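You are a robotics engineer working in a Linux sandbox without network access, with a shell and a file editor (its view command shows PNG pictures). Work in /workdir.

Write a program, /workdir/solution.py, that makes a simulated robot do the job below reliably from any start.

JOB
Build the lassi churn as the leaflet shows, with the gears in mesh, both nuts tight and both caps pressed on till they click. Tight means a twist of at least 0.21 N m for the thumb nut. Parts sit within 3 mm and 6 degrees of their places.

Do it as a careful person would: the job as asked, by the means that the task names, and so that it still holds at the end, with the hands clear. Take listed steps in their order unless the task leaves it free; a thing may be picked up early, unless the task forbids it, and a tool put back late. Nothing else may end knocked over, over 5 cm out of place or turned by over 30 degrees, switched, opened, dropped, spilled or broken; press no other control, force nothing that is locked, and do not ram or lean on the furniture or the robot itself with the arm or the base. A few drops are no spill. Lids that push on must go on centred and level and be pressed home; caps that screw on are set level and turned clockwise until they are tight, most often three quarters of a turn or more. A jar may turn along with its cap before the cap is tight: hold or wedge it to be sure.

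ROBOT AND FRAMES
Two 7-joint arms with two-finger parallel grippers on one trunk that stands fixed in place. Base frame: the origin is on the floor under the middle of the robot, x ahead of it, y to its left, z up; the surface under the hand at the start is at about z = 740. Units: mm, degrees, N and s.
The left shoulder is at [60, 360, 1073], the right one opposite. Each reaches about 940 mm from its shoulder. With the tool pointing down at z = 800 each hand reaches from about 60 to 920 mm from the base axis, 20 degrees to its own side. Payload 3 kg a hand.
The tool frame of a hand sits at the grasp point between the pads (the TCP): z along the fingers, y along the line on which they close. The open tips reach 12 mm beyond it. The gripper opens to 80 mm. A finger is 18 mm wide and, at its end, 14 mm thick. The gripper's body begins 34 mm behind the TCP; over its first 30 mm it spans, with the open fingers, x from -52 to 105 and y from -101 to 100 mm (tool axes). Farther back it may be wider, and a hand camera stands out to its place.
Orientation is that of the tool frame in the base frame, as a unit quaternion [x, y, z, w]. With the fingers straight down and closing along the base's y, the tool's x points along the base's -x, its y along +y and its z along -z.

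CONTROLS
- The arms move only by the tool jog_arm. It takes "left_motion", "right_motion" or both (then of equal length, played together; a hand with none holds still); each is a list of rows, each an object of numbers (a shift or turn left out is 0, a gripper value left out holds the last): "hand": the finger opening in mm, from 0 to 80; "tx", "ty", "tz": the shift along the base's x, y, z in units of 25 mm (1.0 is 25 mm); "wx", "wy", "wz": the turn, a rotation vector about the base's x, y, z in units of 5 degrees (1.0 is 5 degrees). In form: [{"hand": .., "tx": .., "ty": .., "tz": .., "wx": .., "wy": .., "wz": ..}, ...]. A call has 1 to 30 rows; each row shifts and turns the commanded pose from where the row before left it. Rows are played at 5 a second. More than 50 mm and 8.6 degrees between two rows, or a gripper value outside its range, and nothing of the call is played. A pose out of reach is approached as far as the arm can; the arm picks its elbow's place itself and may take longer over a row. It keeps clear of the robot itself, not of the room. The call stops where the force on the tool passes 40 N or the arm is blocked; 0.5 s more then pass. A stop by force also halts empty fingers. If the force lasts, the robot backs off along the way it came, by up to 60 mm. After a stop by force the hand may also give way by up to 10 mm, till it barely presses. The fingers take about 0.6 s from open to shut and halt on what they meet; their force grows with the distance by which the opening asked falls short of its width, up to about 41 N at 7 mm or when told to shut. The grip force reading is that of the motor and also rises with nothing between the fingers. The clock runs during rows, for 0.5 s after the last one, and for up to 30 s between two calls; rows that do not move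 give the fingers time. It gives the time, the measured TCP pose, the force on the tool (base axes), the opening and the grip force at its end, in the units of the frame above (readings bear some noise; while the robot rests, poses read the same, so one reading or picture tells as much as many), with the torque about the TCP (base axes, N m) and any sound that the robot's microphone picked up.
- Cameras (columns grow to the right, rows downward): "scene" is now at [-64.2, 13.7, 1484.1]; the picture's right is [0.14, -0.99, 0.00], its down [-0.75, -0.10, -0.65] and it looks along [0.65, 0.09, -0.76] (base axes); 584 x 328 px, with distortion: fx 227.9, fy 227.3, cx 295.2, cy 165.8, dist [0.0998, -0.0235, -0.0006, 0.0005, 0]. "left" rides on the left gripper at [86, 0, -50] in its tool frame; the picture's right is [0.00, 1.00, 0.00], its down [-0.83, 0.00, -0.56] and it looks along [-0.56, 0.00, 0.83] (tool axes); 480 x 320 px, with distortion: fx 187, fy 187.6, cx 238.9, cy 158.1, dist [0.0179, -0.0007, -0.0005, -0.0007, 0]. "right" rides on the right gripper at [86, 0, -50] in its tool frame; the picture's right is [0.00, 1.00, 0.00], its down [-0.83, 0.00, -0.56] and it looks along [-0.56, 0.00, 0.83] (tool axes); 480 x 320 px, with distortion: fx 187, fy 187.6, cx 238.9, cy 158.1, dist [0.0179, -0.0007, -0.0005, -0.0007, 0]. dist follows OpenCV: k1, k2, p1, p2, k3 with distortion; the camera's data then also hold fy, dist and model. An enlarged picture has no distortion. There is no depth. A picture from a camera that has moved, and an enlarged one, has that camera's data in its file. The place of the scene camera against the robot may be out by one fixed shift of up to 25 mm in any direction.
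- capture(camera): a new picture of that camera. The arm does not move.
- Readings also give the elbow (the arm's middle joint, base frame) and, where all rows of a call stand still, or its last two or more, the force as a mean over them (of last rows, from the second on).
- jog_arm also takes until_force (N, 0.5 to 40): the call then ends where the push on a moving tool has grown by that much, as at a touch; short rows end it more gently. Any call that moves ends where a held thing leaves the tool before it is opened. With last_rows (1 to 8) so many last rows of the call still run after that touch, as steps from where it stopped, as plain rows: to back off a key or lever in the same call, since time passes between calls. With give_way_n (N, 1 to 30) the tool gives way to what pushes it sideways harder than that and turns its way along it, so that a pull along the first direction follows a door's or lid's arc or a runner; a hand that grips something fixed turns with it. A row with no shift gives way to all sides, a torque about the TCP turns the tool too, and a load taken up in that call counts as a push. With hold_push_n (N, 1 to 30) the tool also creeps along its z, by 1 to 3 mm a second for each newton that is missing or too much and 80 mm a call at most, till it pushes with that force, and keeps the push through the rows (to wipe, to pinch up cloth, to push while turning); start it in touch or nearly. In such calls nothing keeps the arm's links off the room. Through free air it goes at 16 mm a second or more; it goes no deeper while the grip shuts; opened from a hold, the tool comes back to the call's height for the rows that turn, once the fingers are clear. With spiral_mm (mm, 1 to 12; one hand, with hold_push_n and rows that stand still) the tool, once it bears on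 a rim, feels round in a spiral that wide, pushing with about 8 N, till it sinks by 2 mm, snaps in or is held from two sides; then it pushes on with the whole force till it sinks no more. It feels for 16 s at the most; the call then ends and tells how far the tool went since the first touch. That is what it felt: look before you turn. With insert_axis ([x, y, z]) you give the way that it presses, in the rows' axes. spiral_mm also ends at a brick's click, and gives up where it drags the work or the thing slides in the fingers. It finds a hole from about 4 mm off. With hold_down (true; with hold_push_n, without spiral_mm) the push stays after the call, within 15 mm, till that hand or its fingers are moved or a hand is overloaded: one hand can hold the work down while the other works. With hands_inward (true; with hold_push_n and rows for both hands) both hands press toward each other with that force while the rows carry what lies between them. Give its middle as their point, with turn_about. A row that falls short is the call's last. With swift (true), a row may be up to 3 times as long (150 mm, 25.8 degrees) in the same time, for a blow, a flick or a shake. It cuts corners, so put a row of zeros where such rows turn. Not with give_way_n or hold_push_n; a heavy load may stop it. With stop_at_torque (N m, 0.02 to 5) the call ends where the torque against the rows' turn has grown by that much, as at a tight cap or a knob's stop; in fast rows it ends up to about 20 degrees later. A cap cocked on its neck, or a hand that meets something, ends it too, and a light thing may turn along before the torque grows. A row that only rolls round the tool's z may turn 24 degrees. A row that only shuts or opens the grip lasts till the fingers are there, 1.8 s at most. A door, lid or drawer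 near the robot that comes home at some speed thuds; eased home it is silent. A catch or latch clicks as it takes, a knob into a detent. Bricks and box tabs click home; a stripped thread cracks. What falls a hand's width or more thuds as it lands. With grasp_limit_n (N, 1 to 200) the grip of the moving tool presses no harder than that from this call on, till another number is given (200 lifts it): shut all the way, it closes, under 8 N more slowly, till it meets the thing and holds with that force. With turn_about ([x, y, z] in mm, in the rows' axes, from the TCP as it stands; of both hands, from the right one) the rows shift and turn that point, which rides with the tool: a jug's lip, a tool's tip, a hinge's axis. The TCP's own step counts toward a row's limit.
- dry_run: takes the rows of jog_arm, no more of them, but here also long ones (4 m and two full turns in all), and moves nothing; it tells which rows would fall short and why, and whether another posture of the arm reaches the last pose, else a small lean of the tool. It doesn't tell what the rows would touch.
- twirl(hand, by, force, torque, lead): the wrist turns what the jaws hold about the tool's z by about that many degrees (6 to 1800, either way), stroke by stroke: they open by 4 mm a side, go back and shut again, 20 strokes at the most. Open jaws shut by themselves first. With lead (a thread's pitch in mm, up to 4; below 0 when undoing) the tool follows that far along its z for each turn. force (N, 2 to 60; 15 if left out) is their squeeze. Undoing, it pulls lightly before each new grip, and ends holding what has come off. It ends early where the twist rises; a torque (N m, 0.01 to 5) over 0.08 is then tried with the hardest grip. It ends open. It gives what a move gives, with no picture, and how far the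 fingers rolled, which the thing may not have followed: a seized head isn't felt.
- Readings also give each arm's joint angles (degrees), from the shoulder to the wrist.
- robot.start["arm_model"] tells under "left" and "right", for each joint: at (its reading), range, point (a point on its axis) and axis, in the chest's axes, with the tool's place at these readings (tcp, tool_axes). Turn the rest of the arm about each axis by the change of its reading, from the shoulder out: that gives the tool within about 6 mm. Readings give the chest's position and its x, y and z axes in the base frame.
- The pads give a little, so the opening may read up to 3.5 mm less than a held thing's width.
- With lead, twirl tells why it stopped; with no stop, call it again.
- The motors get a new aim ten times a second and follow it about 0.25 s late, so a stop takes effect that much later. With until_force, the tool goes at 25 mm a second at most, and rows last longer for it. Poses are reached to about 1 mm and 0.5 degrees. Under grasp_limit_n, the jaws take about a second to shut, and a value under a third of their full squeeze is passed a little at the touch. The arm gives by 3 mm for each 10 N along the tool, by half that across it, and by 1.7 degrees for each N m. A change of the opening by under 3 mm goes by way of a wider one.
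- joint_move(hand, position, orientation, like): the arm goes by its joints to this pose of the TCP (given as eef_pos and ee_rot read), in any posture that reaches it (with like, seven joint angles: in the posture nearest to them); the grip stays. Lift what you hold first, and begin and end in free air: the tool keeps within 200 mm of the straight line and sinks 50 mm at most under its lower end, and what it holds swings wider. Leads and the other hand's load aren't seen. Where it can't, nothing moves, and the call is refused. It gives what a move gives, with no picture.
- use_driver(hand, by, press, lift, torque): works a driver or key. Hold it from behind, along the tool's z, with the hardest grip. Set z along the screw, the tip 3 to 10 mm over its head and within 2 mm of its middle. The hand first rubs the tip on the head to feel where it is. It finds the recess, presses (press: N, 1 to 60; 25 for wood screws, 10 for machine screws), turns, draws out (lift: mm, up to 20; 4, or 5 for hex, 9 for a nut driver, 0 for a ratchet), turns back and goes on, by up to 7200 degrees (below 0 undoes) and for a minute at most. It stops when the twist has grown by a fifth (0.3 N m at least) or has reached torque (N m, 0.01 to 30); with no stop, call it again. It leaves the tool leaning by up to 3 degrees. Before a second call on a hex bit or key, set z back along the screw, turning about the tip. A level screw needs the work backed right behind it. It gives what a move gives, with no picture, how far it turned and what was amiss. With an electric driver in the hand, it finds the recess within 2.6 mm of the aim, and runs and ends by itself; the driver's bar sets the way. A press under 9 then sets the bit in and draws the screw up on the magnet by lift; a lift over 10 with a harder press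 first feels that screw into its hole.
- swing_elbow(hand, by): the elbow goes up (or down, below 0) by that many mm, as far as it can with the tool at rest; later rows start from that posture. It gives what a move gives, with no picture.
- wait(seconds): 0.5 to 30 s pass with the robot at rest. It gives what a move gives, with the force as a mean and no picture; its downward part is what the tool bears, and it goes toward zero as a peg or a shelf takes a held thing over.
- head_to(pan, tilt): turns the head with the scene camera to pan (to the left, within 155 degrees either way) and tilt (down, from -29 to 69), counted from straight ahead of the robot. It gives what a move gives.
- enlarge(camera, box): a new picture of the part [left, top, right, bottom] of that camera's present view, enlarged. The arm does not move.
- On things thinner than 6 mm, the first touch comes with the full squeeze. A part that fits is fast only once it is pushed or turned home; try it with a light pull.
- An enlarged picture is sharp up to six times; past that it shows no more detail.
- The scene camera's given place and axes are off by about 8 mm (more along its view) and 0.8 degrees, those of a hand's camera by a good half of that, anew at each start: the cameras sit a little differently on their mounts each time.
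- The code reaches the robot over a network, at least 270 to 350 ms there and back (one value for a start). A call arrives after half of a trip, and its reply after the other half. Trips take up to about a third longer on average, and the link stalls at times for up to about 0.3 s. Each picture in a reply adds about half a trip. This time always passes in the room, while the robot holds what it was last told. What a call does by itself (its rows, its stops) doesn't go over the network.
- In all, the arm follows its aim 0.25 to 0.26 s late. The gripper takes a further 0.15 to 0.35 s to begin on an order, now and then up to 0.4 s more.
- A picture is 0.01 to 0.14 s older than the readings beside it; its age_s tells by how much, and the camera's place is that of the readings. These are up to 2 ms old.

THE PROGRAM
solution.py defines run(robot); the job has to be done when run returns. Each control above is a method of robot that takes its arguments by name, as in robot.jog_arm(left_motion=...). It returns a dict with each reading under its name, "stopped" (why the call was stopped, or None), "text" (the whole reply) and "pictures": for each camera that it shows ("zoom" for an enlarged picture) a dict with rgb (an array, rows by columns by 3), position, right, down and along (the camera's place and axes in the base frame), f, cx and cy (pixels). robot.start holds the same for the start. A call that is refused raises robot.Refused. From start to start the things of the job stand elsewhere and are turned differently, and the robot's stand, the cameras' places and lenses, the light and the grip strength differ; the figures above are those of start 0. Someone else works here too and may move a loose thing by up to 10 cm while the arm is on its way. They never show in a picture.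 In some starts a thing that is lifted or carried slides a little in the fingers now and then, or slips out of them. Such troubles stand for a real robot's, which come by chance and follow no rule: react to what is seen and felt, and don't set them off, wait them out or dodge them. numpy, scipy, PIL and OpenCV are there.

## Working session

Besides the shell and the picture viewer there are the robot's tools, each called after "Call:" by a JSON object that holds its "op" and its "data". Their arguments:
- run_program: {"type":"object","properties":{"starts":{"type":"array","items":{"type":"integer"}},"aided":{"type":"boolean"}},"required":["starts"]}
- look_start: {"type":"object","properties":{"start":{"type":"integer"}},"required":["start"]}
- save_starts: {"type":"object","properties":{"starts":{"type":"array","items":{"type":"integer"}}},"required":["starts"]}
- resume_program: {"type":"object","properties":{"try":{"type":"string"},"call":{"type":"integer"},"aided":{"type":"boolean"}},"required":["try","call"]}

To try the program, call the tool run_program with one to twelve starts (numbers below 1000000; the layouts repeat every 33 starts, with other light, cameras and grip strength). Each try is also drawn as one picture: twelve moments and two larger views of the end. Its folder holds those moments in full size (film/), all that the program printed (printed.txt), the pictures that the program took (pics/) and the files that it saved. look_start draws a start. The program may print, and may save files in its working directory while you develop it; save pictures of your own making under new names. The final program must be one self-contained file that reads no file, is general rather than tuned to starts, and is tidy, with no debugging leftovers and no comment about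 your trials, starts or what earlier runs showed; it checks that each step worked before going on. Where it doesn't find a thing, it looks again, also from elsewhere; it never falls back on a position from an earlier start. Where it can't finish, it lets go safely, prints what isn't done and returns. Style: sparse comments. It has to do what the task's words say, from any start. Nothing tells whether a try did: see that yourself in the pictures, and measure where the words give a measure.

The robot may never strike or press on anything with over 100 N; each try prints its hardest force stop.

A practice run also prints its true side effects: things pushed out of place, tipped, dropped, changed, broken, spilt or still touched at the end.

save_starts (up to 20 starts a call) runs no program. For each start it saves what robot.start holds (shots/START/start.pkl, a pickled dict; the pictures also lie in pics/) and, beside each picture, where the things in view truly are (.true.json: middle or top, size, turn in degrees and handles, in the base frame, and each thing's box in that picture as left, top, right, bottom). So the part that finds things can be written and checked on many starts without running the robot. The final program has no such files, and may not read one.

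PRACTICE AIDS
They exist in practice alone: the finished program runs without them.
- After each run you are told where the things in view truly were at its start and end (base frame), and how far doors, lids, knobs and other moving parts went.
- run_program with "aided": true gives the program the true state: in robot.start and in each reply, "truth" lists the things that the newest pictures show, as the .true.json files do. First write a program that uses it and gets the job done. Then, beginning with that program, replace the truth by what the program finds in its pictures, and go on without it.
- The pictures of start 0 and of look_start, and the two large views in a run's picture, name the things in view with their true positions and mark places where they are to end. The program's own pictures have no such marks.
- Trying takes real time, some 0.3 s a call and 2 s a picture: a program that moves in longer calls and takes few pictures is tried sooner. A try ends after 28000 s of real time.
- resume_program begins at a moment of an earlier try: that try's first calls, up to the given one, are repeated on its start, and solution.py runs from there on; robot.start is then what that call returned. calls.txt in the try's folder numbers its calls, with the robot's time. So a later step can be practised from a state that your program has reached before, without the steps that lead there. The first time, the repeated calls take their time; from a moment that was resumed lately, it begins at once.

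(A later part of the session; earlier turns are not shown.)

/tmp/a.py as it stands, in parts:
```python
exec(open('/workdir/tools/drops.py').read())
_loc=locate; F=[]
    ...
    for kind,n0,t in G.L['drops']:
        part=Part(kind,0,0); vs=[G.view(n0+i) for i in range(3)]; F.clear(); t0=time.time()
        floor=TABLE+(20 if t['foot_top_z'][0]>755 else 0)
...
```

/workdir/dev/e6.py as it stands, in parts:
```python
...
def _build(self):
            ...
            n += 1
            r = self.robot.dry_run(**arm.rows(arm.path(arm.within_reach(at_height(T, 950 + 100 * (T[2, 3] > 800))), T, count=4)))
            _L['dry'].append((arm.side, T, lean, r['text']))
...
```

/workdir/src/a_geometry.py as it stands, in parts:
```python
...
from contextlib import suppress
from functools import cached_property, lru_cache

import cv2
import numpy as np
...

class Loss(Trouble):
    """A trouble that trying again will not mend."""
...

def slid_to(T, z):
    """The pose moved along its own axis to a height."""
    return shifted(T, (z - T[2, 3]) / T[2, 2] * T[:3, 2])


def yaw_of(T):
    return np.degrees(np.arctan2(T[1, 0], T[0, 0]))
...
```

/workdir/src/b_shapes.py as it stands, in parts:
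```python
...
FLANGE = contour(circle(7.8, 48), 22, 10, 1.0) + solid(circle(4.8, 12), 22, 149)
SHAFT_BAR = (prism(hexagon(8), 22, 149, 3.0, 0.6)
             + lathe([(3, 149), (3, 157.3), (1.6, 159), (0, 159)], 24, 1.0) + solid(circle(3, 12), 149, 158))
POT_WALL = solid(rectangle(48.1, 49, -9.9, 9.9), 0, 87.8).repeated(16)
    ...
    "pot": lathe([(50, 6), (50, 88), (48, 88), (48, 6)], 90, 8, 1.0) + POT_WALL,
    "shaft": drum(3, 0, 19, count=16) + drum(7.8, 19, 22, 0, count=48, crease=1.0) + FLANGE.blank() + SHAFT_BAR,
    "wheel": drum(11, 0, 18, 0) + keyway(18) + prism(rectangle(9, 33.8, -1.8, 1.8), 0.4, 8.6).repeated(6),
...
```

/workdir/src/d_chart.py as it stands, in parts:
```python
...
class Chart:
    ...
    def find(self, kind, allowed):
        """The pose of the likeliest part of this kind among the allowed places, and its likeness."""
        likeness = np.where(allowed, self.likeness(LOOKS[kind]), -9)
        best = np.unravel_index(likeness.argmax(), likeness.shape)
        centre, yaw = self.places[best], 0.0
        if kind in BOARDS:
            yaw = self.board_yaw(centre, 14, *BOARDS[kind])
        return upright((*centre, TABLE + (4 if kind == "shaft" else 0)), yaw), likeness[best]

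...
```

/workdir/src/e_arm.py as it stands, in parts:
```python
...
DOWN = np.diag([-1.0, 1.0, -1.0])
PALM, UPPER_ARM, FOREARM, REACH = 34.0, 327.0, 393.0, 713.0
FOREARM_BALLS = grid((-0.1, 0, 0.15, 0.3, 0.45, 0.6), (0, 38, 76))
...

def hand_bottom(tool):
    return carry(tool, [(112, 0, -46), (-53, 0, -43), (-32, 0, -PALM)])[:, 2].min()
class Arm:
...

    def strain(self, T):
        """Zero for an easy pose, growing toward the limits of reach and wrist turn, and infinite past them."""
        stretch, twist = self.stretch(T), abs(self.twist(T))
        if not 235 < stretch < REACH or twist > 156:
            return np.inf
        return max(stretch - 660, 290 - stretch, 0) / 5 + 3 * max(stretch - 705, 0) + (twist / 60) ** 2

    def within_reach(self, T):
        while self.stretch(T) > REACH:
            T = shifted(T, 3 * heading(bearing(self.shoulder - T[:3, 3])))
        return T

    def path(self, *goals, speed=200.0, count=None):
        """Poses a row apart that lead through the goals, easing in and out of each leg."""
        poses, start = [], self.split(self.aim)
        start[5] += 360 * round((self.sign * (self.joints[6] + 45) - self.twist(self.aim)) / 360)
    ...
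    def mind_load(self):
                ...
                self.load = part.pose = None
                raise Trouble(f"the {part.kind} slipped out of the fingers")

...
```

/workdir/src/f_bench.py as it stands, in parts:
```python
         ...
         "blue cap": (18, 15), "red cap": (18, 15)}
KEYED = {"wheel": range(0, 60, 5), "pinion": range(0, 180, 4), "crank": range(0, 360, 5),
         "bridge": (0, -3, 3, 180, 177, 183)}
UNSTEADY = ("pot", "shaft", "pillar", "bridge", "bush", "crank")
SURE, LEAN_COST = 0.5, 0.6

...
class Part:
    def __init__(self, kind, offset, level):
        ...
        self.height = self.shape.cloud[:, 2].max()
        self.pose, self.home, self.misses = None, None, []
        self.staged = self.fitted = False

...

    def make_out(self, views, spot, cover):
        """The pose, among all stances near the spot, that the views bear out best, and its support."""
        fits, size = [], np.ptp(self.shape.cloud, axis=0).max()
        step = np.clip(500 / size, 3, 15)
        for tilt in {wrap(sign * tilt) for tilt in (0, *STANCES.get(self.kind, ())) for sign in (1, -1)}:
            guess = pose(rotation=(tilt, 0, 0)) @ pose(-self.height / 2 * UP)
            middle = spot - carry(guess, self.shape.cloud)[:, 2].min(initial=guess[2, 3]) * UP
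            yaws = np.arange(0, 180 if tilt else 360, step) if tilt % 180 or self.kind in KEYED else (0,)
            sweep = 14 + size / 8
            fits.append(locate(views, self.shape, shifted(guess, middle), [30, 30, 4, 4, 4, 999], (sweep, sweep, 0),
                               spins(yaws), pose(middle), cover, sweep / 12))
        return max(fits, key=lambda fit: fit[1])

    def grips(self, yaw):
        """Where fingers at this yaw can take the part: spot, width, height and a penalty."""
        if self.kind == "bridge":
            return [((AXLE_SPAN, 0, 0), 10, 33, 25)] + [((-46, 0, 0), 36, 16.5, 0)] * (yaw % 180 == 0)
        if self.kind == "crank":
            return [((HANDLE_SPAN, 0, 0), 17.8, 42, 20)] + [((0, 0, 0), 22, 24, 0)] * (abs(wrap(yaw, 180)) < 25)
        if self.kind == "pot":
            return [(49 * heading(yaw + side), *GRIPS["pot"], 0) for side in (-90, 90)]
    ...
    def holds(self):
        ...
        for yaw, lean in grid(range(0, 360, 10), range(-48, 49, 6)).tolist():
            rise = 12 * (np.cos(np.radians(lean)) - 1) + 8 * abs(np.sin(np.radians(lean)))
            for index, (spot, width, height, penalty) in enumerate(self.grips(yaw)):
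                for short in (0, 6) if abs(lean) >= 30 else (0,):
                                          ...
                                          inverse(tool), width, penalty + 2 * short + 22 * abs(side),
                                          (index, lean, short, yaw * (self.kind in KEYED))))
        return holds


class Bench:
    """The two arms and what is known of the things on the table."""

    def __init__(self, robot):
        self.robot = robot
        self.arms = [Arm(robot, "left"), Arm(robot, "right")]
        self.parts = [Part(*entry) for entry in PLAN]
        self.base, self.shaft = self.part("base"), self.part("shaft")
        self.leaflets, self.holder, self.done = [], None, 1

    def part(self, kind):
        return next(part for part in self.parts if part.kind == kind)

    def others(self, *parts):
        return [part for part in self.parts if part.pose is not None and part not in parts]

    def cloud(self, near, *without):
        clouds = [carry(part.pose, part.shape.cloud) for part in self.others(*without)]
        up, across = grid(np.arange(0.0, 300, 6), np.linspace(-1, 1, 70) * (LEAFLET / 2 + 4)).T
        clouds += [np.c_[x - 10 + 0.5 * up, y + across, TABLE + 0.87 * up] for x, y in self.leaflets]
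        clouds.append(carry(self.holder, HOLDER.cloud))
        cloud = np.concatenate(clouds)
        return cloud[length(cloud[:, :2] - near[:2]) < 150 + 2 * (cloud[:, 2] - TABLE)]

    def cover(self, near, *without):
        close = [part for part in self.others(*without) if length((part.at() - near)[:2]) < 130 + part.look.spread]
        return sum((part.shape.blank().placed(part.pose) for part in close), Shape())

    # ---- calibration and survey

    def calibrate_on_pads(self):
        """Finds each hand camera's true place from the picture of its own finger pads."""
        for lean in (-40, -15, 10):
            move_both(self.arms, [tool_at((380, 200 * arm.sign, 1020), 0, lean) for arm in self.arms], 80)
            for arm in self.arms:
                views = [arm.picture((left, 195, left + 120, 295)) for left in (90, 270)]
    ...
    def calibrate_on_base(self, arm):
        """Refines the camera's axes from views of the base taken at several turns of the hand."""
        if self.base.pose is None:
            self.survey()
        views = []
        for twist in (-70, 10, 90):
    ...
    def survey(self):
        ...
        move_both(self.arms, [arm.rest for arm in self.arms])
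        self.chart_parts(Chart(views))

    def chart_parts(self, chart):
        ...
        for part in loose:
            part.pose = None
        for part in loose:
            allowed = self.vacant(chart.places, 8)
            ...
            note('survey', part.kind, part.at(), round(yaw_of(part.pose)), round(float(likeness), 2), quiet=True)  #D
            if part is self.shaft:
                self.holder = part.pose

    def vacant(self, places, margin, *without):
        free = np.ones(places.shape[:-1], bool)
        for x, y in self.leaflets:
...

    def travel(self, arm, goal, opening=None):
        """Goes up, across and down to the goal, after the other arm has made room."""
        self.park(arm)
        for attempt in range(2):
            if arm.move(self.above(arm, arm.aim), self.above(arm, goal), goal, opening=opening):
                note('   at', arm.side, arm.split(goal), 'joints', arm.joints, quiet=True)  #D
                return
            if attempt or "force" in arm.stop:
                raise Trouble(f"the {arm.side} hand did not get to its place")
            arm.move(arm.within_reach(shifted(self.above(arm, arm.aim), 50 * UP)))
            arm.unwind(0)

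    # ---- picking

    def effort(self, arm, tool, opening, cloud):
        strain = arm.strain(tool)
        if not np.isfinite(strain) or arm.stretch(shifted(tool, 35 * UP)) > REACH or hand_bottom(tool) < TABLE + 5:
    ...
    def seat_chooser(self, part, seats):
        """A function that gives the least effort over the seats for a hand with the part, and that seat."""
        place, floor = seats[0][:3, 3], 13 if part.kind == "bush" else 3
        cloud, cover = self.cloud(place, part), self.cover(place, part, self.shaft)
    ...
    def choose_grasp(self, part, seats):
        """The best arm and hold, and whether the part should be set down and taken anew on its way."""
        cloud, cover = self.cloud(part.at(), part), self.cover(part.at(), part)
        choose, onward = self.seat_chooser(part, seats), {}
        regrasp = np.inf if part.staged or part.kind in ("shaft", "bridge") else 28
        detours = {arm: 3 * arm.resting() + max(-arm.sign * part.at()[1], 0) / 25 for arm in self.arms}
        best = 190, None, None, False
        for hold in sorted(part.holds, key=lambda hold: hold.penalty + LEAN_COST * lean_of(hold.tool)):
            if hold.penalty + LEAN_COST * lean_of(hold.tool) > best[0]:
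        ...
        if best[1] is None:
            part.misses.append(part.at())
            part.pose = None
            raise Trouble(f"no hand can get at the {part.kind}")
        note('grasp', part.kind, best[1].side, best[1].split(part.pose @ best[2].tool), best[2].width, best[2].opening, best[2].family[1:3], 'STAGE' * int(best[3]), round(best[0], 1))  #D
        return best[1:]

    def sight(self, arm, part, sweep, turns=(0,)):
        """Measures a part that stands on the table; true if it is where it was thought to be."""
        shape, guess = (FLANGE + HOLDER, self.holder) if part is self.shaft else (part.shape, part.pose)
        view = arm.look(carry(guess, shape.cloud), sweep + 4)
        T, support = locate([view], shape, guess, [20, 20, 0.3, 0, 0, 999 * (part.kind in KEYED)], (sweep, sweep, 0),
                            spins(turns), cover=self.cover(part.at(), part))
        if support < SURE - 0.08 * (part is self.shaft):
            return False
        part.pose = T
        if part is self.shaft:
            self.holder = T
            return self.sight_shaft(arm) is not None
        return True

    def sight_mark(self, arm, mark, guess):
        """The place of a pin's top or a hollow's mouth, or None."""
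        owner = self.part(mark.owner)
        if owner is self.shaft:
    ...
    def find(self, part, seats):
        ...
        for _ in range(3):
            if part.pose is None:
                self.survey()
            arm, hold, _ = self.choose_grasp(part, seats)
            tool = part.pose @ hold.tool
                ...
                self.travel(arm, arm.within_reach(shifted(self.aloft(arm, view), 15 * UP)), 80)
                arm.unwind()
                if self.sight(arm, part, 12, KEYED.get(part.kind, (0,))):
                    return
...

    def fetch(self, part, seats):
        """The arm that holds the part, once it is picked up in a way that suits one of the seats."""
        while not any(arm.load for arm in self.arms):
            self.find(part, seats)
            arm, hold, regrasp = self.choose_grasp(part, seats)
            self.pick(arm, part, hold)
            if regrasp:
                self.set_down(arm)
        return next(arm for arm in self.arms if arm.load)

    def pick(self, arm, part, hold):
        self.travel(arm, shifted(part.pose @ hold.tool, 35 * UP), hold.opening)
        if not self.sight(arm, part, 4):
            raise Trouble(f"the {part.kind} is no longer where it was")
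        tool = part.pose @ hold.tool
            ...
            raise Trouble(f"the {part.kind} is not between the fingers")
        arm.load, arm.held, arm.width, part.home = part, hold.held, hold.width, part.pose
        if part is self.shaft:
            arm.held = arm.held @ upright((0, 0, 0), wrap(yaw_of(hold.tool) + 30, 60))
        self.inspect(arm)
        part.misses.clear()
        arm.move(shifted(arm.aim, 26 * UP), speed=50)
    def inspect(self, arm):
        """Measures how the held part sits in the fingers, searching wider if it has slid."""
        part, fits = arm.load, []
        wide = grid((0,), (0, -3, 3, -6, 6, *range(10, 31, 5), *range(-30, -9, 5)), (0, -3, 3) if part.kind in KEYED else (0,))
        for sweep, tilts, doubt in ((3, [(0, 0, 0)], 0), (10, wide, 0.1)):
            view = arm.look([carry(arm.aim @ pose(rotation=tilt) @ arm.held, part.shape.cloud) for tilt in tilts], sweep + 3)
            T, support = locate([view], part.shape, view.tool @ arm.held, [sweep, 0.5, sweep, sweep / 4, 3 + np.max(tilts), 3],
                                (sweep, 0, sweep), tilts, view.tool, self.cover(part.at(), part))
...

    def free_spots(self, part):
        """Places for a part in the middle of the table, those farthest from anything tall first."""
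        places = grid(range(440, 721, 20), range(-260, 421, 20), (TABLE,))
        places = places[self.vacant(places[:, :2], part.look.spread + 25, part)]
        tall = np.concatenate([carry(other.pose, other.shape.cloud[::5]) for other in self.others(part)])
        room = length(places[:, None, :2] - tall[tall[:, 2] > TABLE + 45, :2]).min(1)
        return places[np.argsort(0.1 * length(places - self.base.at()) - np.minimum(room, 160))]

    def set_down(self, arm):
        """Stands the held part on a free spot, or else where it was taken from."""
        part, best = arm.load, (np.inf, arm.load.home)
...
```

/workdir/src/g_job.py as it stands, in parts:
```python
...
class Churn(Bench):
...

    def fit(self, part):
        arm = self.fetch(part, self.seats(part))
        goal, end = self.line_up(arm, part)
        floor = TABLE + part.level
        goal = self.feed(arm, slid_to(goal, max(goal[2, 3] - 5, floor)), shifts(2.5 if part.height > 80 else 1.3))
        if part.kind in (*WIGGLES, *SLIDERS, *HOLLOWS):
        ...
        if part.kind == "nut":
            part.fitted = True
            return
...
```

View /workdir/view/a.png

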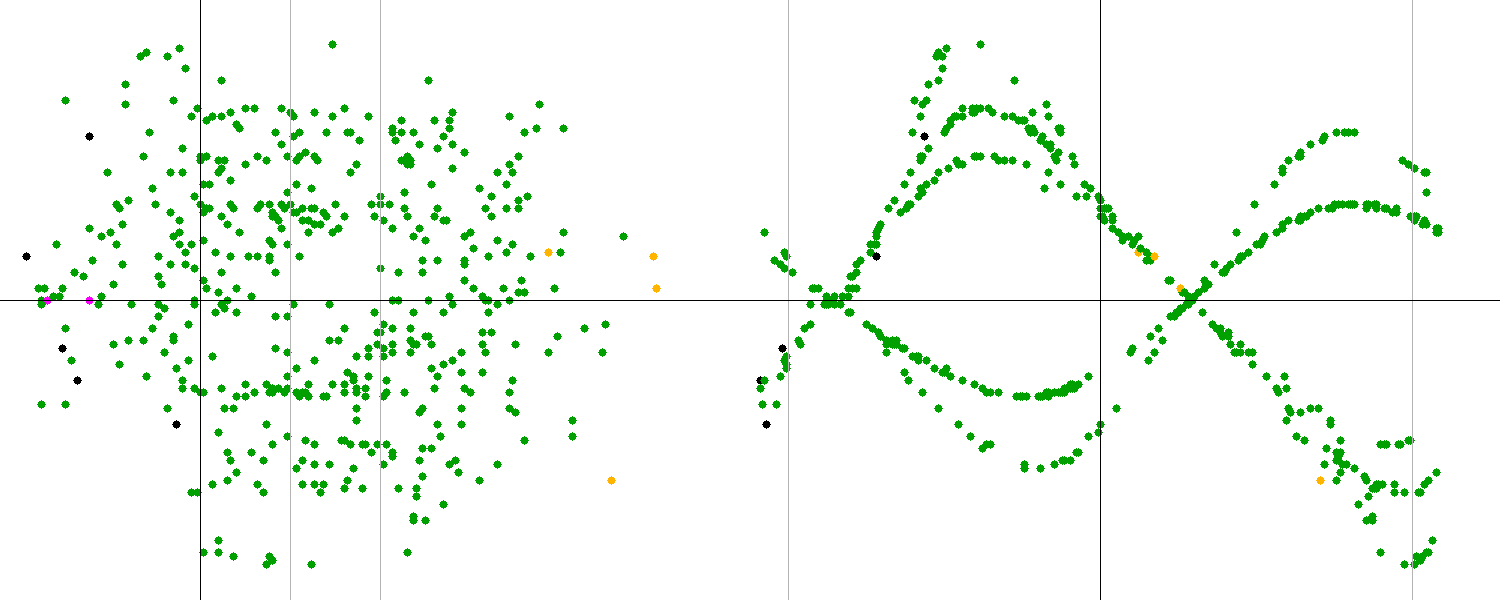

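```bash
cd /workdir && grep -v "dry_run" runs/018_start0/notes.txt | head -9 | cut -c1-200; python3 -c "
import pickle
for r in pickle.load(open('/tmp/dry.pkl','rb')):
    if 'short' in r[-1]: print(r[:5],r[-1][26:130])"; python3 tools/rep.py 018_start0 251 251 right | cut -c1-400
```

```text
[2 8s] [ 23.8   5.1   5.6 129.9  -0.7  45.2  30.2]
[124 63s] [  9.4   5.4  20.3 129.8  -2.6  45.3  31.6]
[246 119s] (420, -170, 800) 0 [  9.5 -13.6  19.1 152.9   6.7  40.2  23.2]
[247 124s] (420, -170, 900) 160 [  33.5  -23.4   -5.2  145.9   -2.7   57.2 -130. ]
[248 129s] (420, -170, 1000) 40 [ 15.2 -19.3  12.8 150.    5.4  49.  -16.2]
[249 133s] (420, -170, 1000) 160 [  32.9  -18.9   -5.1  150.    -2.2   48.9 -130.7]
[250 136s] (700, -170, 1000) 160 [  24.5   24.8   -9.1   95.3    4.4   60.6 -146.2]
[251 137s] swing [  24.5   24.6   -9.2   95.5    4.3   60.4 -146.2] [ 699.2 -168.8  999.9] 
[251 137s] Traceback (most recent call last):
(np.int64(-36), 227, -170, -41, -20) : row 3, 4, 5, 6, 7, 8 (row 3: the arm would meet the robot's body; short by 12.0 mm and 11.0 degrees; a
(np.int64(-36), 243, -159, -46, -12) : row 4, 5, 6, 7, 8 (row 4: the arm would meet the robot's body; short by 41.0 mm and 29.0 degrees; anot
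(np.int64(-48), 226, -88, -37, 41) : row 4, 5, 6, 7, 8 (row 4: joint 4 at its end (1 is at the shoulder); short by 29.0 mm and 12.0 degrees
(np.int64(-66), 648, -167, -8, -31) : row 8 (row 8: joint 2, 7 at its end (1 is at the shoulder); short by 10.0 mm and 1.0 degrees; another 
(np.int64(-66), 537, -135, -37, 0) t: row 8 (row 8: joint 5 at its end (1 is at the shoulder); short by 21.0 mm and 0.0 degrees; no clear p
(np.int64(-66), 722, 40, 152, 3) t: row 8 (row 8: the arm is stretched; short by 9.0 mm and 0.0 degrees; no clear posture reaches the las
(np.int64(-66), 437, -135, -51, 0) : row 7, 8 (row 7: joint 5 at its end (1 is at the shoulder); short by 33.0 mm and 0.0 degrees; no clear
(np.int64(-36), 722, 19, 116, 12) : row 8 (row 8: the arm is stretched; short by 10.0 mm and 0.0 degrees; no clear posture reaches the las
(np.int64(-66), 723, 110, 137, -45) : row 8 (row 8: the arm is stretched; short by 18.0 mm and 0.0 degrees; no clear posture reaches the las
(np.int64(-48), 226, -112, -58, 11) t: row 3, 4 (row 3: joint 4 at its end (1 is at the shoulder); short by 7.0 mm and 3.0 degrees; another 
(np.int64(-66), 723, 27, 151, 11) t: row 8 (row 8: the arm is stretched; short by 9.0 mm and 0.0 degrees; no clear posture reaches the las
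251 swing_elbow {'hand': 'right', 'by': 300.0} {'stopped': None, 'clock': 137.0, 'right_eef_pos': [699.2, -168.8, 999.9], 'right_ft_force': [0.2, 1.2, 0.6], 'right_wrist_torque': [-0.04, -0.03, 0.0], 'right_opening': 79.7, 'right_gripper_force': 0.0, 'right hand out of reach, approached as far as the arm can': 'row 1'}
```

```bash
cd /workdir && cat > /tmp/e.py <<'E'
import sys; sys.path.insert(0,'/workdir/tools')
from ed import *
redef('slid_to','''
def slid_to(T, z):
    """The pose moved to a height, along its own axis if that is near upright."""
    axis = T[:3, 2] if tilt_of(T) < 8 else UP
    return shifted(T, (z - T[2, 3]) / axis[2] * axis)
''')
rep('''"shaft": drum(3, 0, 19, count=16) + drum(7.8, 19, 22, 0, count=48, crease=1.0) + FLANGE.blank() + SHAFT_BAR,''',
'''"shaft": (drum(3, 0, 19, count=16) + drum(7.8, 19, 22, 0, count=48, crease=1.0)
              + drum(4.3, 22, 149, 0, count=16, spacing=4, crease=0) + SHAFT_TIP),''')
rep('''SHAFT_BAR = (prism(hexagon(8), 22, 149, 3.0, 0.6)
             + lathe([(3, 149), (3, 157.3), (1.6, 159), (0, 159)], 24, 1.0) + solid(circle(3, 12), 149, 158))''',
'''SHAFT_TIP = lathe([(3, 149), (3, 157.3), (1.6, 159), (0, 159)], 24, 1.0) + solid(circle(3, 12), 149, 158)
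SHAFT_BAR = prism(hexagon(8), 22, 149, 3.0, 0.6) + SHAFT_TIP''')
# ---- arm
rep('''def hand_bottom(tool):''','''def tip_depth(lean):
    """How far the fingertips reach below the tool's origin."""
    return 12 * np.cos(np.radians(lean)) + 8 * abs(np.sin(np.radians(lean)))


def hand_bottom(tool):''')
rep('PALM, UPPER_ARM, FOREARM, REACH = 34.0, 327.0, 393.0, 713.0','PALM, UPPER_ARM, FOREARM, FOLDED, REACH = 34.0, 327.0, 393.0, 235.0, 713.0')
redef('strain','''
    def strain(self, T):
        """Zero for an easy pose, growing toward the limits of reach and wrist, and infinite past them."""
        stretch, twist = self.stretch(T), abs(self.twist(T))
        if not FOLDED < stretch < REACH or twist > 156:
            return np.inf
        backward = T[:3, 2] @ heading(bearing(self.shoulder - T[:3, 3]))
        return (max(stretch - 660, 290 - stretch, 0) / 5 + 3 * max(stretch - 705, 0) + (twist / 60) ** 2
                + 150 * max(backward - stretch / 900, 0))
''')
redef('within_reach','''
    def within_reach(self, T):
        for _ in range(150):
            if FOLDED <= self.stretch(T) <= REACH:
                break
            T = shifted(T, np.sign(self.stretch(T) - FOLDED) * 3 * heading(bearing(self.shoulder - T[:3, 3])))
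        return T
''')
redef('unwind','''
    def winding(self):
        return max(abs(self.joints[2]), abs(self.joints[4]) - 2 * lean_of(self.aim))

    def unwind(self):
        """Brings the elbow back over the line from shoulder to hand."""
        like = self.joints * [0, 1, 0, 1, 0, 1, 0]
        like[0] = -self.sign * bearing(self.wrist(self.aim))
        like[6] = self.sign * self.twist(self.aim) - 45
        note('unwind', self.side, self.joints)  #D
        with suppress(self.robot.Refused):
            self.work("joint_move", position=self.aim[:3, 3].tolist(), like=like.tolist(),
                      orientation=Rotation.from_matrix(self.aim[:3, :3]).as_quat().tolist())
        note('unwound', self.joints)  #D
''')
# ---- parts
rep('''KEYED = {''','''# The width and the heights at which a part that has fallen over is taken.
WAISTS = {"shaft": (8.6, 85, 138), "wheel": (67.6, 4.5), "spacer": (20, 6), "pillar": (28, 56, 100, 12), "nut": (28, 9.5),
          "collar": (24, 4), "bush": (23, 15), "pinion": (34.5, 4.7), "blue cap": (18, 6), "red cap": (18, 6)}
KEYED = {''')
E
python3 /tmp/e.py; export OMP_NUM_THREADS=1; sed -i "s/        part=Part(kind,0,0); vs/        if kind not in('shaft','pot'): continue\n        part=Part(kind,0,0); vs/" /tmp/a.py; python3 /tmp/a.py 0 2 3 4 > /tmp/o1 & python3 /tmp/a.py 6 7 15 > /tmp/o2; wait; cat /tmp/o1 /tmp/o2 | sort -k2,2 | tr -d ',' | sed 's/  */ /g'
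```

```text
0 pot 0 (0 0.86 467) [ 0 -1 0] [] 0.3
4 pot 0 (0 0.81 493) [0 0 0] [] 0.2
7 pot 0 (0 0.85 510) [-1 0 0] [] 0.2
0 shaft 102 (102 0.69 491) [ 1 -1 0] [(92 0.3 505) (1 0.18 321)] 7.7
15 shaft 102 (103 0.67 484) [-1 0 -2] [(91 0.34 495) (100 0.28 501)] 7.3
2 shaft 101 (102 0.66 490) [-1 0 -1] [(91 0.38 494) (102 0.27 499)] 7.3
3 shaft 101 (101 0.7 491) [-1 0 -1] [(1 0.17 318)] 7.7
4 shaft 92 (91 0.5 490) [ 0 0 -1] [(93 0.3 501) (100 0.26 503)] 7.1
6 shaft 101 (101 0.67 491) [ 1 -1 -1] [(90 0.4 498) (101 0.33 501)] 7.9
7 shaft 92 (91 0.62 496) [-1 0 0] [(90 0.33 504) (100 0.28 498)] 7.6
```

```bash
cd /workdir && cat > /tmp/e.py <<'E'
import sys; sys.path.insert(0,'/workdir/tools')
from ed import *
rep('"pillar": (28, 56, 100, 12)','"pillar": (28, 56, 100)')
rep('''SURE, LEAN_COST = 0.5, 0.6''','''REVERSIBLE = ("spacer", "pillar", "collar")
SURE, LEAN_COST, STEEPEST = 0.5, 0.6, 68''')
rep('''        self.pose, self.home, self.misses = None, None, []
''','''        self.span = max(2 * self.look.spread, self.height)
        self.pose = self.home = None
''')
rep('''    def make_out(self''','''    def fallen(self):
        return tilt_of(self.pose) > 45

    def cloud(self):
        return carry(self.pose, self.shape.cloud)

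    def footing(self, T):
        """The point under the part's middle at the height of its lowest corner."""
        return np.r_[carry(T, self.height / 2 * UP)[:2], carry(T, self.shape.cloud)[:, 2].min(initial=T[2, 3])]

    def make_out(self''')
redef('make_out','''
    def make_out(self, views, spot, cover):
        """The pose, among all stances near the spot, that the views bear out best, or None."""
        fits, sweep = [], 14 + self.span / 8
        for tilt in {wrap(sign * tilt) for tilt in (0, *STANCES.get(self.kind, ())) for sign in (1, -1)}:
            stance, yaws = pose(rotation=(tilt, 0, 0)), (0,)
            if tilt % 180 or self.kind in KEYED:
                yaws = np.arange(0, 180 if tilt else 360, np.clip(600 / self.span, 3, 15))
            guess = shifted(stance, spot - self.footing(stance))
            fits.append(locate(views, self.shape, guess, [30, 30, 4, 4, 4, 999], (sweep, sweep, 0), spins(yaws),
                               pose(carry(guess, self.height / 2 * UP)), cover, sweep / 12))
        T, support = max(fits, key=lambda fit: fit[1])
        note('made out', self.kind, self.footing(T), round(tilt_of(T)), [(round(tilt_of(T)), round(float(s), 2)) for T, s in fits])  #D
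        if support < SURE - 0.05:
            return None
        if tilt_of(T) < 4:
            T = upright(T[:3, 3], yaw_of(T))
        gap = self.footing(T)[2] - TABLE
        return shifted(T, -gap * (gap < 2.5) * UP)
''')
rep('''            rise = 12 * (np.cos(np.radians(lean)) - 1) + 8 * abs(np.sin(np.radians(lean)))
''','''            rise = tip_depth(lean) - tip_depth(0)
''')
rep('''                                          (index, lean, short, yaw * (self.kind in KEYED))))
        return holds
''','''                                          (index, lean, short, yaw * (self.kind in KEYED))))
        return holds

    def low_holds(self):
        """Ways to take the part where it has fallen over; those that let the hand right it most cost least."""
        holds, floor = [], self.footing(self.pose)[2]
        across, *heights = WAISTS[self.kind]
        for T in [self.pose] + [self.pose @ pose(self.height * UP, (180, 0, 0))] * (self.kind in REVERSIBLE):
            ways = [(bearing(T[:3, 2]) + yaw, across) for yaw in (0, 180)]
            if tilt_of(T) > 168:
                ways = [(yaw_of(T) + yaw, across) for yaw in range(90, 450, 60 if self.kind == "wheel" else 18)]
            elif tilt_of(T) < 108 and self.height < 30:
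                ways += [(yaw + 90, self.height) for yaw, _ in ways]
            for (yaw, width), height, lean in product(ways, heights, range(-48, 28, 3)):
                waist, corner = carry(T, height * UP), np.array([8 * np.sign(lean), 0, 5])
                tool = tool_at(waist, yaw, lean)
                share = max(1 + (waist[2] - floor - 1) / (tool[2, :3] @ corner), 0)
                tool = tool @ pose(-7 * UP - share * corner)
                held = inverse(tool) @ T
                if clearance(inverse(held), width + 10, self.shape.cloud) > 2:
                    stance = self.righted(held)
                    penalty = 1.5 * tilt_of(stance) + lean_of(stance @ inverse(held)) ** 2 / 100 + height / 10
                    holds.append(Hold(inverse(self.pose) @ tool, min(width + 22, 80), held, width, penalty, len(holds)))
        least = min((hold.penalty for hold in holds), default=0)
        return [hold._replace(penalty=np.interp(hold.penalty - least, (0, 45, 200), (0, 45, 90))) for hold in holds]

    def righted(self, held):
        """The pose over the origin, as near upright as can be, in which a hand that holds it so can leave the part."""
        needed = np.degrees(np.arctan2(-held[0, 2], -held[2, 2]))
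        leans = np.linspace(np.clip(needed, -STEEPEST, STEEPEST), 0, 35)
        if self.height > 100:
            leans = [needed] * (abs(needed) < STEEPEST and self.kind != "shaft") + [needed - np.copysign(90, needed)]
        for lean in leans:
            tool = tool_at((0, 0, 0), 0, lean)
            footing = np.minimum(self.footing(tool @ held), (np.inf, np.inf, -tip_depth(lean) - 0.5))
            if hand_bottom(tool) > footing[2] + 5.1:
                break
        return upright((0, 0, 0), -yaw_of(tool @ held)) @ shifted(tool @ held, -footing)
''')
rep('''from functools import cached_property, lru_cache
''','''from functools import cached_property, lru_cache
from itertools import product
''')
rep('''        self.leaflets, self.holder, self.done = [], None, 1
''','''        self.leaflets, self.holder, self.done = [], None, 1
        self.first_views, self.first_clouds = [], []
''')
rep('''    def cloud(self, near, *without):
        clouds = [carry(part.pose, part.shape.cloud) for part in self.others(*without)]''','''    def loose(self):
        return [part for kind in LOOKS for part in self.parts if part.kind == kind and not part.fitted]

    def cloud(self, near, *without):
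        clouds = [part.cloud() for part in self.others(*without)]''')
rep('''        if self.base.pose is None:
            self.survey()
''','''        if self.base.pose is None:
            self.chart_parts()
''')
redef('survey','''
    def survey(self, shift=0):
        """Views of the whole table, taken with both hands."""
        for arm in self.arms:
            self.rise(arm)
            self.ease(arm)
        if not all(0 < arm.sign * arm.aim[1, 3] - 150 for arm in self.arms):
            self.park()
        views = []
        for x, y in np.subtract([(370, 440), (550, 440), (730, 440), (730, 190), (550, 190), (370, 190)], shift):
            move_both(self.arms, [tool_at((x, y - across, 1080), 0) for across in (0, 510)], 80)
            views += [arm.picture((90, 0, 390, 200)) for arm in self.arms]
        move_both(self.arms, [arm.rest for arm in self.arms])
        return views
''')
redef('chart_parts','''
    def chart_parts(self):
        chart = Chart(self.survey())
        self.leaflets = chart.leaflets()
        for part in self.parts:
            part.pose = None
        for part in self.loose():
            part.pose = chart.find(part.kind, self.vacant(chart.places, 8))
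            note('survey', part.kind, part.at(), round(yaw_of(part.pose)), quiet=True)  #D
        self.holder = self.shaft.pose
        self.first_views, self.first_clouds = chart.views, [part.cloud() for part in self.others(self.base)]

    def search(self):
        """Finds every part that has been moved or has fallen."""
        for shift in (0, 45):
            chart = Chart(self.survey(shift))
            for part in self.loose():
                if part.pose is not None:
                    near = length(chart.places - part.footing(part.pose)[:2]) < 12
                    if chart.hints(part.kind)[near].max(initial=0) < 0.15:
                        note('gone', part.kind, part.at())  #D
                        part.pose = None
            lost = [part for part in self.loose() if part.pose is None and not self.track_down(part, chart.views)]
            if not lost:
                return
        raise Loss(f"the {lost[0].kind} is not to be found")

    def track_down(self, part, views):
        """Looks closely at the places that are more like the part than they were at first; true if it is at one."""
        known = [other.cloud() for other in self.others(self.base)]
        now, before = Chart(views, known), Chart(self.first_views, known + self.first_clouds)
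        merit = np.maximum(now.hints(part.kind) - before.hints(part.kind), 0.7 * now.likeness(part.look))
        merit[~self.vacant(now.places, 0, *self.parts) | (abs(now.places[..., 1]) > 580)] = -1
        for _ in range(3):
            place = now.places[np.unravel_index(merit.argmax(), merit.shape)]
            note('candidate', part.kind, place, round(float(merit.max()), 2))  #D
            on_board = (abs(carry(inverse(self.base.pose), (*place, TABLE))[:2]) < BOARDS["base"]).all()
            if self.identify(part, np.r_[place, TABLE + BOARD * on_board]):
                part.staged = False
                return True
            merit[length(now.places - place) < 15 + part.span / 5] = -1
        return False

    def identify(self, part, spot):
        """Looks at a spot from three sides; true if the part lies there, whichever way up."""
        arm = min(self.arms, key=lambda arm: abs(length((spot - arm.shoulder)[:2]) - 600) + 80 * arm.resting())
        extent = np.r_[np.c_[circle(part.span / 2, 8), np.zeros(8)], [UP * part.height * (part is not self.shaft)]]
        views = []
        for twist in (-55, 0, 55):
            yaw = bearing(spot - arm.shoulder) + twist
            self.travel(arm, arm.within_reach(self.aloft(arm, tool_at(spot - 60 * heading(yaw), yaw))), 80)
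            views.append(arm.look(spot + extent, 18))
        part.pose = part.make_out(views, spot, self.cover(spot, part))
        if part is self.shaft and part.pose is not None and not part.fallen():
            self.holder = upright((*part.at()[:2], self.holder[2, 3]))
        return part.pose is not None
''')
rep('''"""The pose of the likeliest part of this kind among the allowed places, and its likeness."""''','''"""The pose of the likeliest part of this kind among the allowed places."""''')
rep('''        best = np.unravel_index(likeness.argmax(), likeness.shape)
        centre, yaw = self.places[best], 0.0
''','''        centre, yaw = self.places[np.unravel_index(likeness.argmax(), likeness.shape)], 0.0
''')
rep(''', yaw), likeness[best]''',''', yaw)''')
redef('park','''
    def ease(self, arm, slack=30):
        """Brings a wandering elbow back, high over everything and if need be with the upper arm upright."""
        high = shifted(self.above(arm, shifted(arm.aim, -45 * UP)), 45 * UP)
        for goal in (arm.within_reach(high), tool_at(arm.shoulder + [540, 0, 10], 0)):
            if arm.winding() > slack:
                arm.move(self.above(arm, arm.aim), self.above(arm, goal))
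                arm.unwind()

    def park(self, *keep):
        for arm in self.arms:
            if arm not in keep and not arm.resting():
                self.cross(arm, arm.rest)
''')
redef('travel','''
    def travel(self, arm, goal, opening=None):
        self.park(arm)
        self.cross(arm, goal, opening)

    def cross(self, arm, goal, opening=None):
        """Goes up, across and down to the goal."""
        for slack in (70 if arm.load else 30, 0):
            self.ease(arm, slack)
            if arm.move(self.above(arm, arm.aim), self.above(arm, goal), goal, opening=opening):
                note('   at', arm.side, arm.split(goal), 'joints', arm.joints, quiet=True)  #D
                return
            if "force" in arm.stop:
                break
        raise Trouble(f"the {arm.side} hand did not get to its place")
''')
rep('''        place, floor = seats[0][:3, 3], 13 if''','''        place, floor = part.footing(seats[0]), 13 if''')
rep('''        regrasp = np.inf if part.staged or part.kind in ("shaft", "bridge") else 28
''','''        if part.fallen():
            holds, regrasp = part.low_holds(), 150 if part is self.shaft else -1
        else:
            holds, regrasp = part.holds, np.inf if part.staged or part.kind in ("shaft", "bridge") else 28
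''')
rep('best = 190, None, None, False','best = 190 + 80 * part.fallen(), None, None, False')
rep('for hold in sorted(part.holds, key','for hold in sorted(holds, key')
rep('''            part.misses.append(part.at())
            part.pose = None
            raise Trouble(f"no hand''','''            part.pose = None
            raise Trouble(f"no hand''')
rep("best[2].family[1:3]","best[2].family")
rep('''        cloud, cover = self.cloud(part.at(), part), self.cover(part.at(), part)
''','''        cloud, cover = self.cloud(part.at(z=part.height / 2), part), self.cover(part.at(), part)
''')
rep("< 150 + 2 * (cloud[:, 2] - TABLE)]","< 190 + 2 * (cloud[:, 2] - TABLE)]")
redef('sight','''
    def sight(self, arm, part, sweep, turns=(0,)):
        """Measures a part that rests on the table; true if it is where it was thought to be."""
        in_holder = part is self.shaft and not part.fallen()
        shape, guess = (FLANGE + HOLDER, self.holder) if in_holder else (part.shape, part.pose)
        view = arm.look(carry(guess, shape.cloud), sweep + 4)
        spread = [20, 20, 0.3, 0, 0, 3 if part.fallen() else 999 * (part.kind in KEYED)]
        T, support = locate([view], shape, guess, spread, (sweep, sweep, 0), spins((0,) if part.fallen() else turns),
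                            cover=self.cover(part.at(), part))
        if support < SURE - 0.08 * (part is self.shaft) - 0.06 * part.fallen():
            return False
        part.pose = T
        if in_holder:
            self.holder = T
            return self.sight_shaft(arm) is not None
        return True
''')
rep('''            if part.pose is None:
                self.survey()
            arm, hold, _''','''            if part.pose is None:
                self.search()
            arm, hold, _''')
rep('''                arm.unwind()
                if self.sight(''','''                if self.sight(''')
rep('''            part.misses.append(part.at())
''','')
redef('fetch','''
    def fetch(self, part, seats):
        """The arm that holds the part, once it is picked up in a way that suits one of the seats."""
        for _ in range(8):
            for arm in self.arms:
                if arm.load:
                    return arm
            self.find(part, seats)
            arm, hold, regrasp = self.choose_grasp(part, seats)
            self.pick(arm, part, hold)
            if regrasp:
                self.set_down(arm)
        raise Loss(f"the {part.kind} will not stand upright")
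''')
rep('''        if part is self.shaft:
            arm.held = arm.held @ upright((0, 0, 0), wrap(yaw_of(hold.tool) + 30, 60))
        self.inspect(arm)
        part.misses.clear()
''','''        self.inspect(arm)
''')
rep('''        part, fits = arm.load, []
''','''        part, fits = arm.load, []
        shape = part.shape + FLANGE.blank() if part is self.shaft else part.shape
''')
rep('''T, support = locate([view], part.shape, view.tool @ arm.held,''','''T, support = locate([view], shape, view.tool @ arm.held,''')
redef('free_spots','''
    def free_spots(self, part):
        """Places for a part in the middle of the table, those with the most room around them first."""
        places = grid(range(440, 721, 20), range(-280, 401, 20), (TABLE,))
        places = places[self.vacant(places[:, :2], part.look.spread + 25, part)]
        cloud = np.concatenate([other.cloud()[::5] for other in self.others(part)])
        gaps = length(places[:, None, :2] - cloud[:, :2])
        room = np.minimum(gaps[:, cloud[:, 2] > TABLE + 45].min(1), 160) + np.minimum(gaps.min(1), 70)
        return places[np.argsort(0.1 * length(places - self.base.at()) - room)]
''')
redef('set_down','''
    def choose_spot(self, arm):
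        """Where the held part can be left: on a free spot, or else where it was taken from."""
        part = arm.load
        stance, best = part.righted(arm.held), (120, part.home)
        places = [*self.free_spots(part)[:90:4], part.footing(part.home)]
        if part is self.shaft and tilt_of(part.home) < 45:
            stance, places = np.eye(4), [self.holder[:3, 3]]
        for place in places:
            yaws = (0,) if part.kind == "bridge" else range(0, 360, 15)
            spots = [upright(place, yaw_of(part.home) + yaw) @ stance for yaw in yaws]
            spots = [T for T in spots if self.vacant(carry(T, part.shape.cloud)[:, :2], 6, part).all()]
            if spots:
                best = min(best, self.seat_chooser(part, spots)(arm, arm.held, arm.width), key=lambda option: option[0])
            if best[0] < 8 + 1.5 * LEAN_COST * lean_of(stance @ inverse(arm.held)):
                break
        note('set down', part.kind, best[1][:3, 3], round(tilt_of(best[1])), arm.split(best[1] @ inverse(arm.held)), round(best[0], 1))  #D
        return best[1]

    def set_down(self, arm):
        """Leaves the held part on the table, and sees how it settles if it could not be stood upright."""
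        part, spot = arm.load, self.choose_spot(arm)
        self.travel(arm, arm.within_reach(shifted(spot, 35 * UP) @ inverse(arm.held)))
        if tilt_of(spot) < 4:
            with suppress(Hitch):
                self.inspect(arm)
        with suppress(Hitch):
            self.feed(arm, spot, shifts(2) if part is self.shaft and tilt_of(spot) < 4 else [], 20)
        self.release(arm)
        part.pose, part.staged = spot, True
        if tilt_of(spot) < 4:
            part.pose = upright(part.footing(spot), yaw_of(spot))
        else:
            self.identify(part, part.footing(spot))
''')
rep('carry(part.pose, part.shape.cloud), 8))','part.cloud(), 8))')
rep('arm.look(carry(nut.pose, nut.shape.cloud), 8)','arm.look(nut.cloud(), 8)')
E
python3 /tmp/e.py; grep -n "misses\|\.holder" src/*.py | cut -c1-150
```

```text
src/f_bench.py:140:        self.leaflets, self.holder, self.done = [], None, 1
src/f_bench.py:156:        clouds.append(carry(self.holder, HOLDER.cloud))
src/f_bench.py:223:        self.holder = self.shaft.pose
src/f_bench.py:268:            self.holder = upright((*part.at()[:2], self.holder[2, 3]))
src/f_bench.py:387:        shape, guess = (FLANGE + HOLDER, self.holder) if in_holder else (part.shape, part.pose)
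src/f_bench.py:396:            self.holder = T
src/f_bench.py:524:            stance, places = np.eye(4), [self.holder[:3, 3]]
```

```bash
cd /workdir && cat > /tmp/e.py <<'E'
import sys; sys.path.insert(0,'/workdir/tools')
from ed import *
rep('part.home = part, hold.held, hold.width, part.pose','part.home = part, hold.held, hold.width, tool @ hold.held')
rep('''        places = places[self.vacant(places[:, :2], part.look.spread + 25, part)]
''','''        places = places[self.vacant(places[:, :2], part.look.spread + 25, part)
                        & (length(places - self.holder[:3, 3]) > part.span / 2 + 40)]
''')
rep('''class Loss(Trouble):''','''class Slip(Trouble):
    """The part has left the fingers."""


class Loss(Trouble):''')
rep('raise Trouble(f"the {part.kind} slipped out','raise Slip(f"the {part.kind} slipped out')
redef('fit','''
    def fit(self, part):
        arm = self.fetch(part, self.seats(part))
        goal, end = self.line_up(arm, part)
        try:
            goal = self.lead(arm, part, goal, end)
        except Slip:
            if part.kind == "nut" or "cap" in part.kind:
                raise
        if part.kind == "nut":
            part.fitted = True
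            return
        self.release(arm)
        part.pose = at_height(goal, TABLE + part.level)
        self.confirm(arm, part)

    def lead(self, arm, part, goal, end):
        """Takes the part from where it enters as far down as the hand goes with it; gives the pose that it has there."""
        floor = TABLE + part.level
        goal = self.feed(arm, slid_to(goal, max(goal[2, 3] - 5, floor)), shifts(2.5 if part.height > 80 else 1.3))
        if part.kind in (*WIGGLES, *SLIDERS, *HOLLOWS):
            trials = [upright((0, 0, 0), yaw) for yaw in WIGGLES.get(part.kind, ())] + shifts(1)
            goal = self.feed(arm, slid_to(goal, TABLE + PAST_SHOULDER), trials[:13])
        if part.kind in (*SLIDERS, *HOLLOWS):
            goal = upright((*end[:2], goal[2, 3]), yaw_of(goal))
        if part.kind in SLIDERS:
            goal = self.feed(arm, at_height(goal, self.lowest(arm, part, goal)), shifts(1), 20)
        elif "cap" in part.kind:
            self.press(arm, part)
        elif part.kind != "nut" and goal[2, 3] > floor + 1:
            goal = self.feed(arm, at_height(goal, floor), shifts(1), 25)
        return goal
''')
E
python3 /tmp/e.py; python3 - <<'E'
s=open('/workdir/tools/mock.py').read()
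s=s.replace("def survey(s): raise SystemError","def survey(s,*a): raise SystemError")
open('/workdir/tools/mock.py','w').write(s)
head=s[:s.index("for n in [int(a)")]
open('/workdir/tools/mock2.py','w').write(head+'''
OUT=[]
def note(*a,quiet=False):
    if V: print(' ',*a)
    if a[0]=='grasp' and sys._getframe(2).f_code.co_name=='fetch':
        h=sys._getframe(1).f_locals['best'][2]; T=sys._getframe(1).f_locals['part'].pose@h.tool
        OUT.append(f"g{-np.degrees(np.arcsin(T[2,0])):.0f}{'e'*(h.width!=WAISTS[a[1]][0] and h.width<20 and a[1] in('nut','bush','spacer','blue cap','pinion'))}({a[-1]:.0f})")
    if a[0]=='set down': OUT.append(f"s{a[3]}({a[-1]:.0f})")
    if a[0]=='TROUBLE': OUT.append(str(a[1])[:12])
def lay(part,tilt,yaw,spot):
    T=upright((0,0,0),yaw)@pose(rotation=(tilt,0,0)); return shifted(T,np.r_[spot[:2],TABLE]-part.footing(T))
def identify(s,part,spot):
    t=tilt_of(part.pose); t=0 if t<55 else min(STANCES[part.kind],key=lambda x:abs(x-t)+30*(part.kind=='pinion' and x==90)); part.pose=lay(part,t,bearing(part.pose[:3,2])+90,spot); part.true_yaw=yaw_of(part.pose); return True
Churn.identify=identify
_l=locate
def locate(views,shape,guess,*a,**k): return guess,.9
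for n in [int(a) for a in sys.argv[1:] if a[0]!='-']:
  rng=np.random.default_rng(n)
  for kind in STANCES:
    if kind in('red cap','collar'): continue
    t=time.time(); r=R(n); b=r.b=Churn(r); P,b.leaflets=LAY[n]; OUT.clear(); part=b.part(kind)
    for p,(T,y) in zip(b.parts,P): p.pose=T
    b.holder=b.shaft.pose
    for p in b.parts[:b.parts.index(part)]:
        p.fitted=True; p.pose=upright(b.base.at(p.offset,z=p.level),yaw_of(b.base.pose))
    home=part.at(); tilt=rng.choice(STANCES[kind][-2:] if kind!='shaft' else (92,))
    while True:
        part.pose=lay(part,tilt,rng.uniform(0,360),home+rng.normal(0,50,3))
        if b.vacant(part.cloud()[:,:2],0,part).all() and length((part.cloud()-b.holder[:3,3])[:,:2]).min()>25: break
    p0=part.footing(part.pose)[:2]; CUR[0]=kind; move_both(b.arms,[a.rest for a in b.arms]); r.worst={}
    try: b.fit(part)
    except (Trouble,SystemError) as e: OUT.append('FAILED '+str(e))
    print(n,kind,tilt,p0,*OUT,'cpu',round(time.time()-t),' '.join(f'{k[1]}:{v}' for k,v in r.worst.items() if v<4))
''')
E
export OMP_NUM_THREADS=1; python3 tools/mock2.py 0 1 2 3 > /tmp/o1 2>&1 & python3 tools/mock2.py 4 5 6 7 > /tmp/o2 2>&1; wait; cat /tmp/o1 /tmp/o2 | sort -s -k2,2 | sed 's/  */ /g; s/\.//g'
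```

```text
 ~~~~~^^^^^^
 ~~~~~~~~~^^^^^^^^^^^^^
 ~~~~~~~~~~~~~~~~~^^^^^^^^^^^^^
 ~~~~~~~~~~~~~~^^
 ~~~~~~~~~^~~~~~~~~~~~~~~~~~~~~~~~~~~~~~~~~~~~~~~~~~~~~~~~~~~
 ~~~~~^^^^^^
 ~~~~~~~~~^^^^^^^^^^^^^
 ~~~~~~~~~~~~~~~~~^^^^^^^^^^^^^
 ~~~~~~~~~~~~~~^^
 ~~~~~~~~~^~~~~~~~~~~~~~~~~~~~~~~~~~~~~~~~~~~~~~~~~~~~~~~~~~~
 File "/workdir/src/f_benchpy", line 444, in fetch
 File "/workdir/src/f_benchpy", line 428, in find
 File "/workdir/src/f_benchpy", line 358, in choose_grasp
 File "/workdir/src/f_benchpy", line 112, in low_holds
 File "/workdir/src/f_benchpy", line 123, in righted
 File "/workdir/src/f_benchpy", line 444, in fetch
 File "/workdir/src/f_benchpy", line 428, in find
 File "/workdir/src/f_benchpy", line 358, in choose_grasp
 File "/workdir/src/f_benchpy", line 112, in low_holds
 File "/workdir/src/f_benchpy", line 123, in righted
 File "/workdir/src/g_jobpy", line 112, in fit
 File "/workdir/src/g_jobpy", line 112, in fit
 File "/workdir/tools/mock2py", line 87, in <module>
 File "/workdir/tools/mock2py", line 87, in <module>
Traceback (most recent call last):
Traceback (most recent call last):
TypeError: can't multiply sequence by non-int of type 'numpybool'
TypeError: can't multiply sequence by non-int of type 'numpybool'
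 arm, hold, _ = selfchoose_grasp(part, seats)
 arm, hold, _ = selfchoose_grasp(part, seats)
 holds, regrasp = partlow_holds(), 150 if part is selfshaft else -1
 holds, regrasp = partlow_holds(), 150 if part is selfshaft else -1
 selffind(part, seats)
 selffind(part, seats)
```

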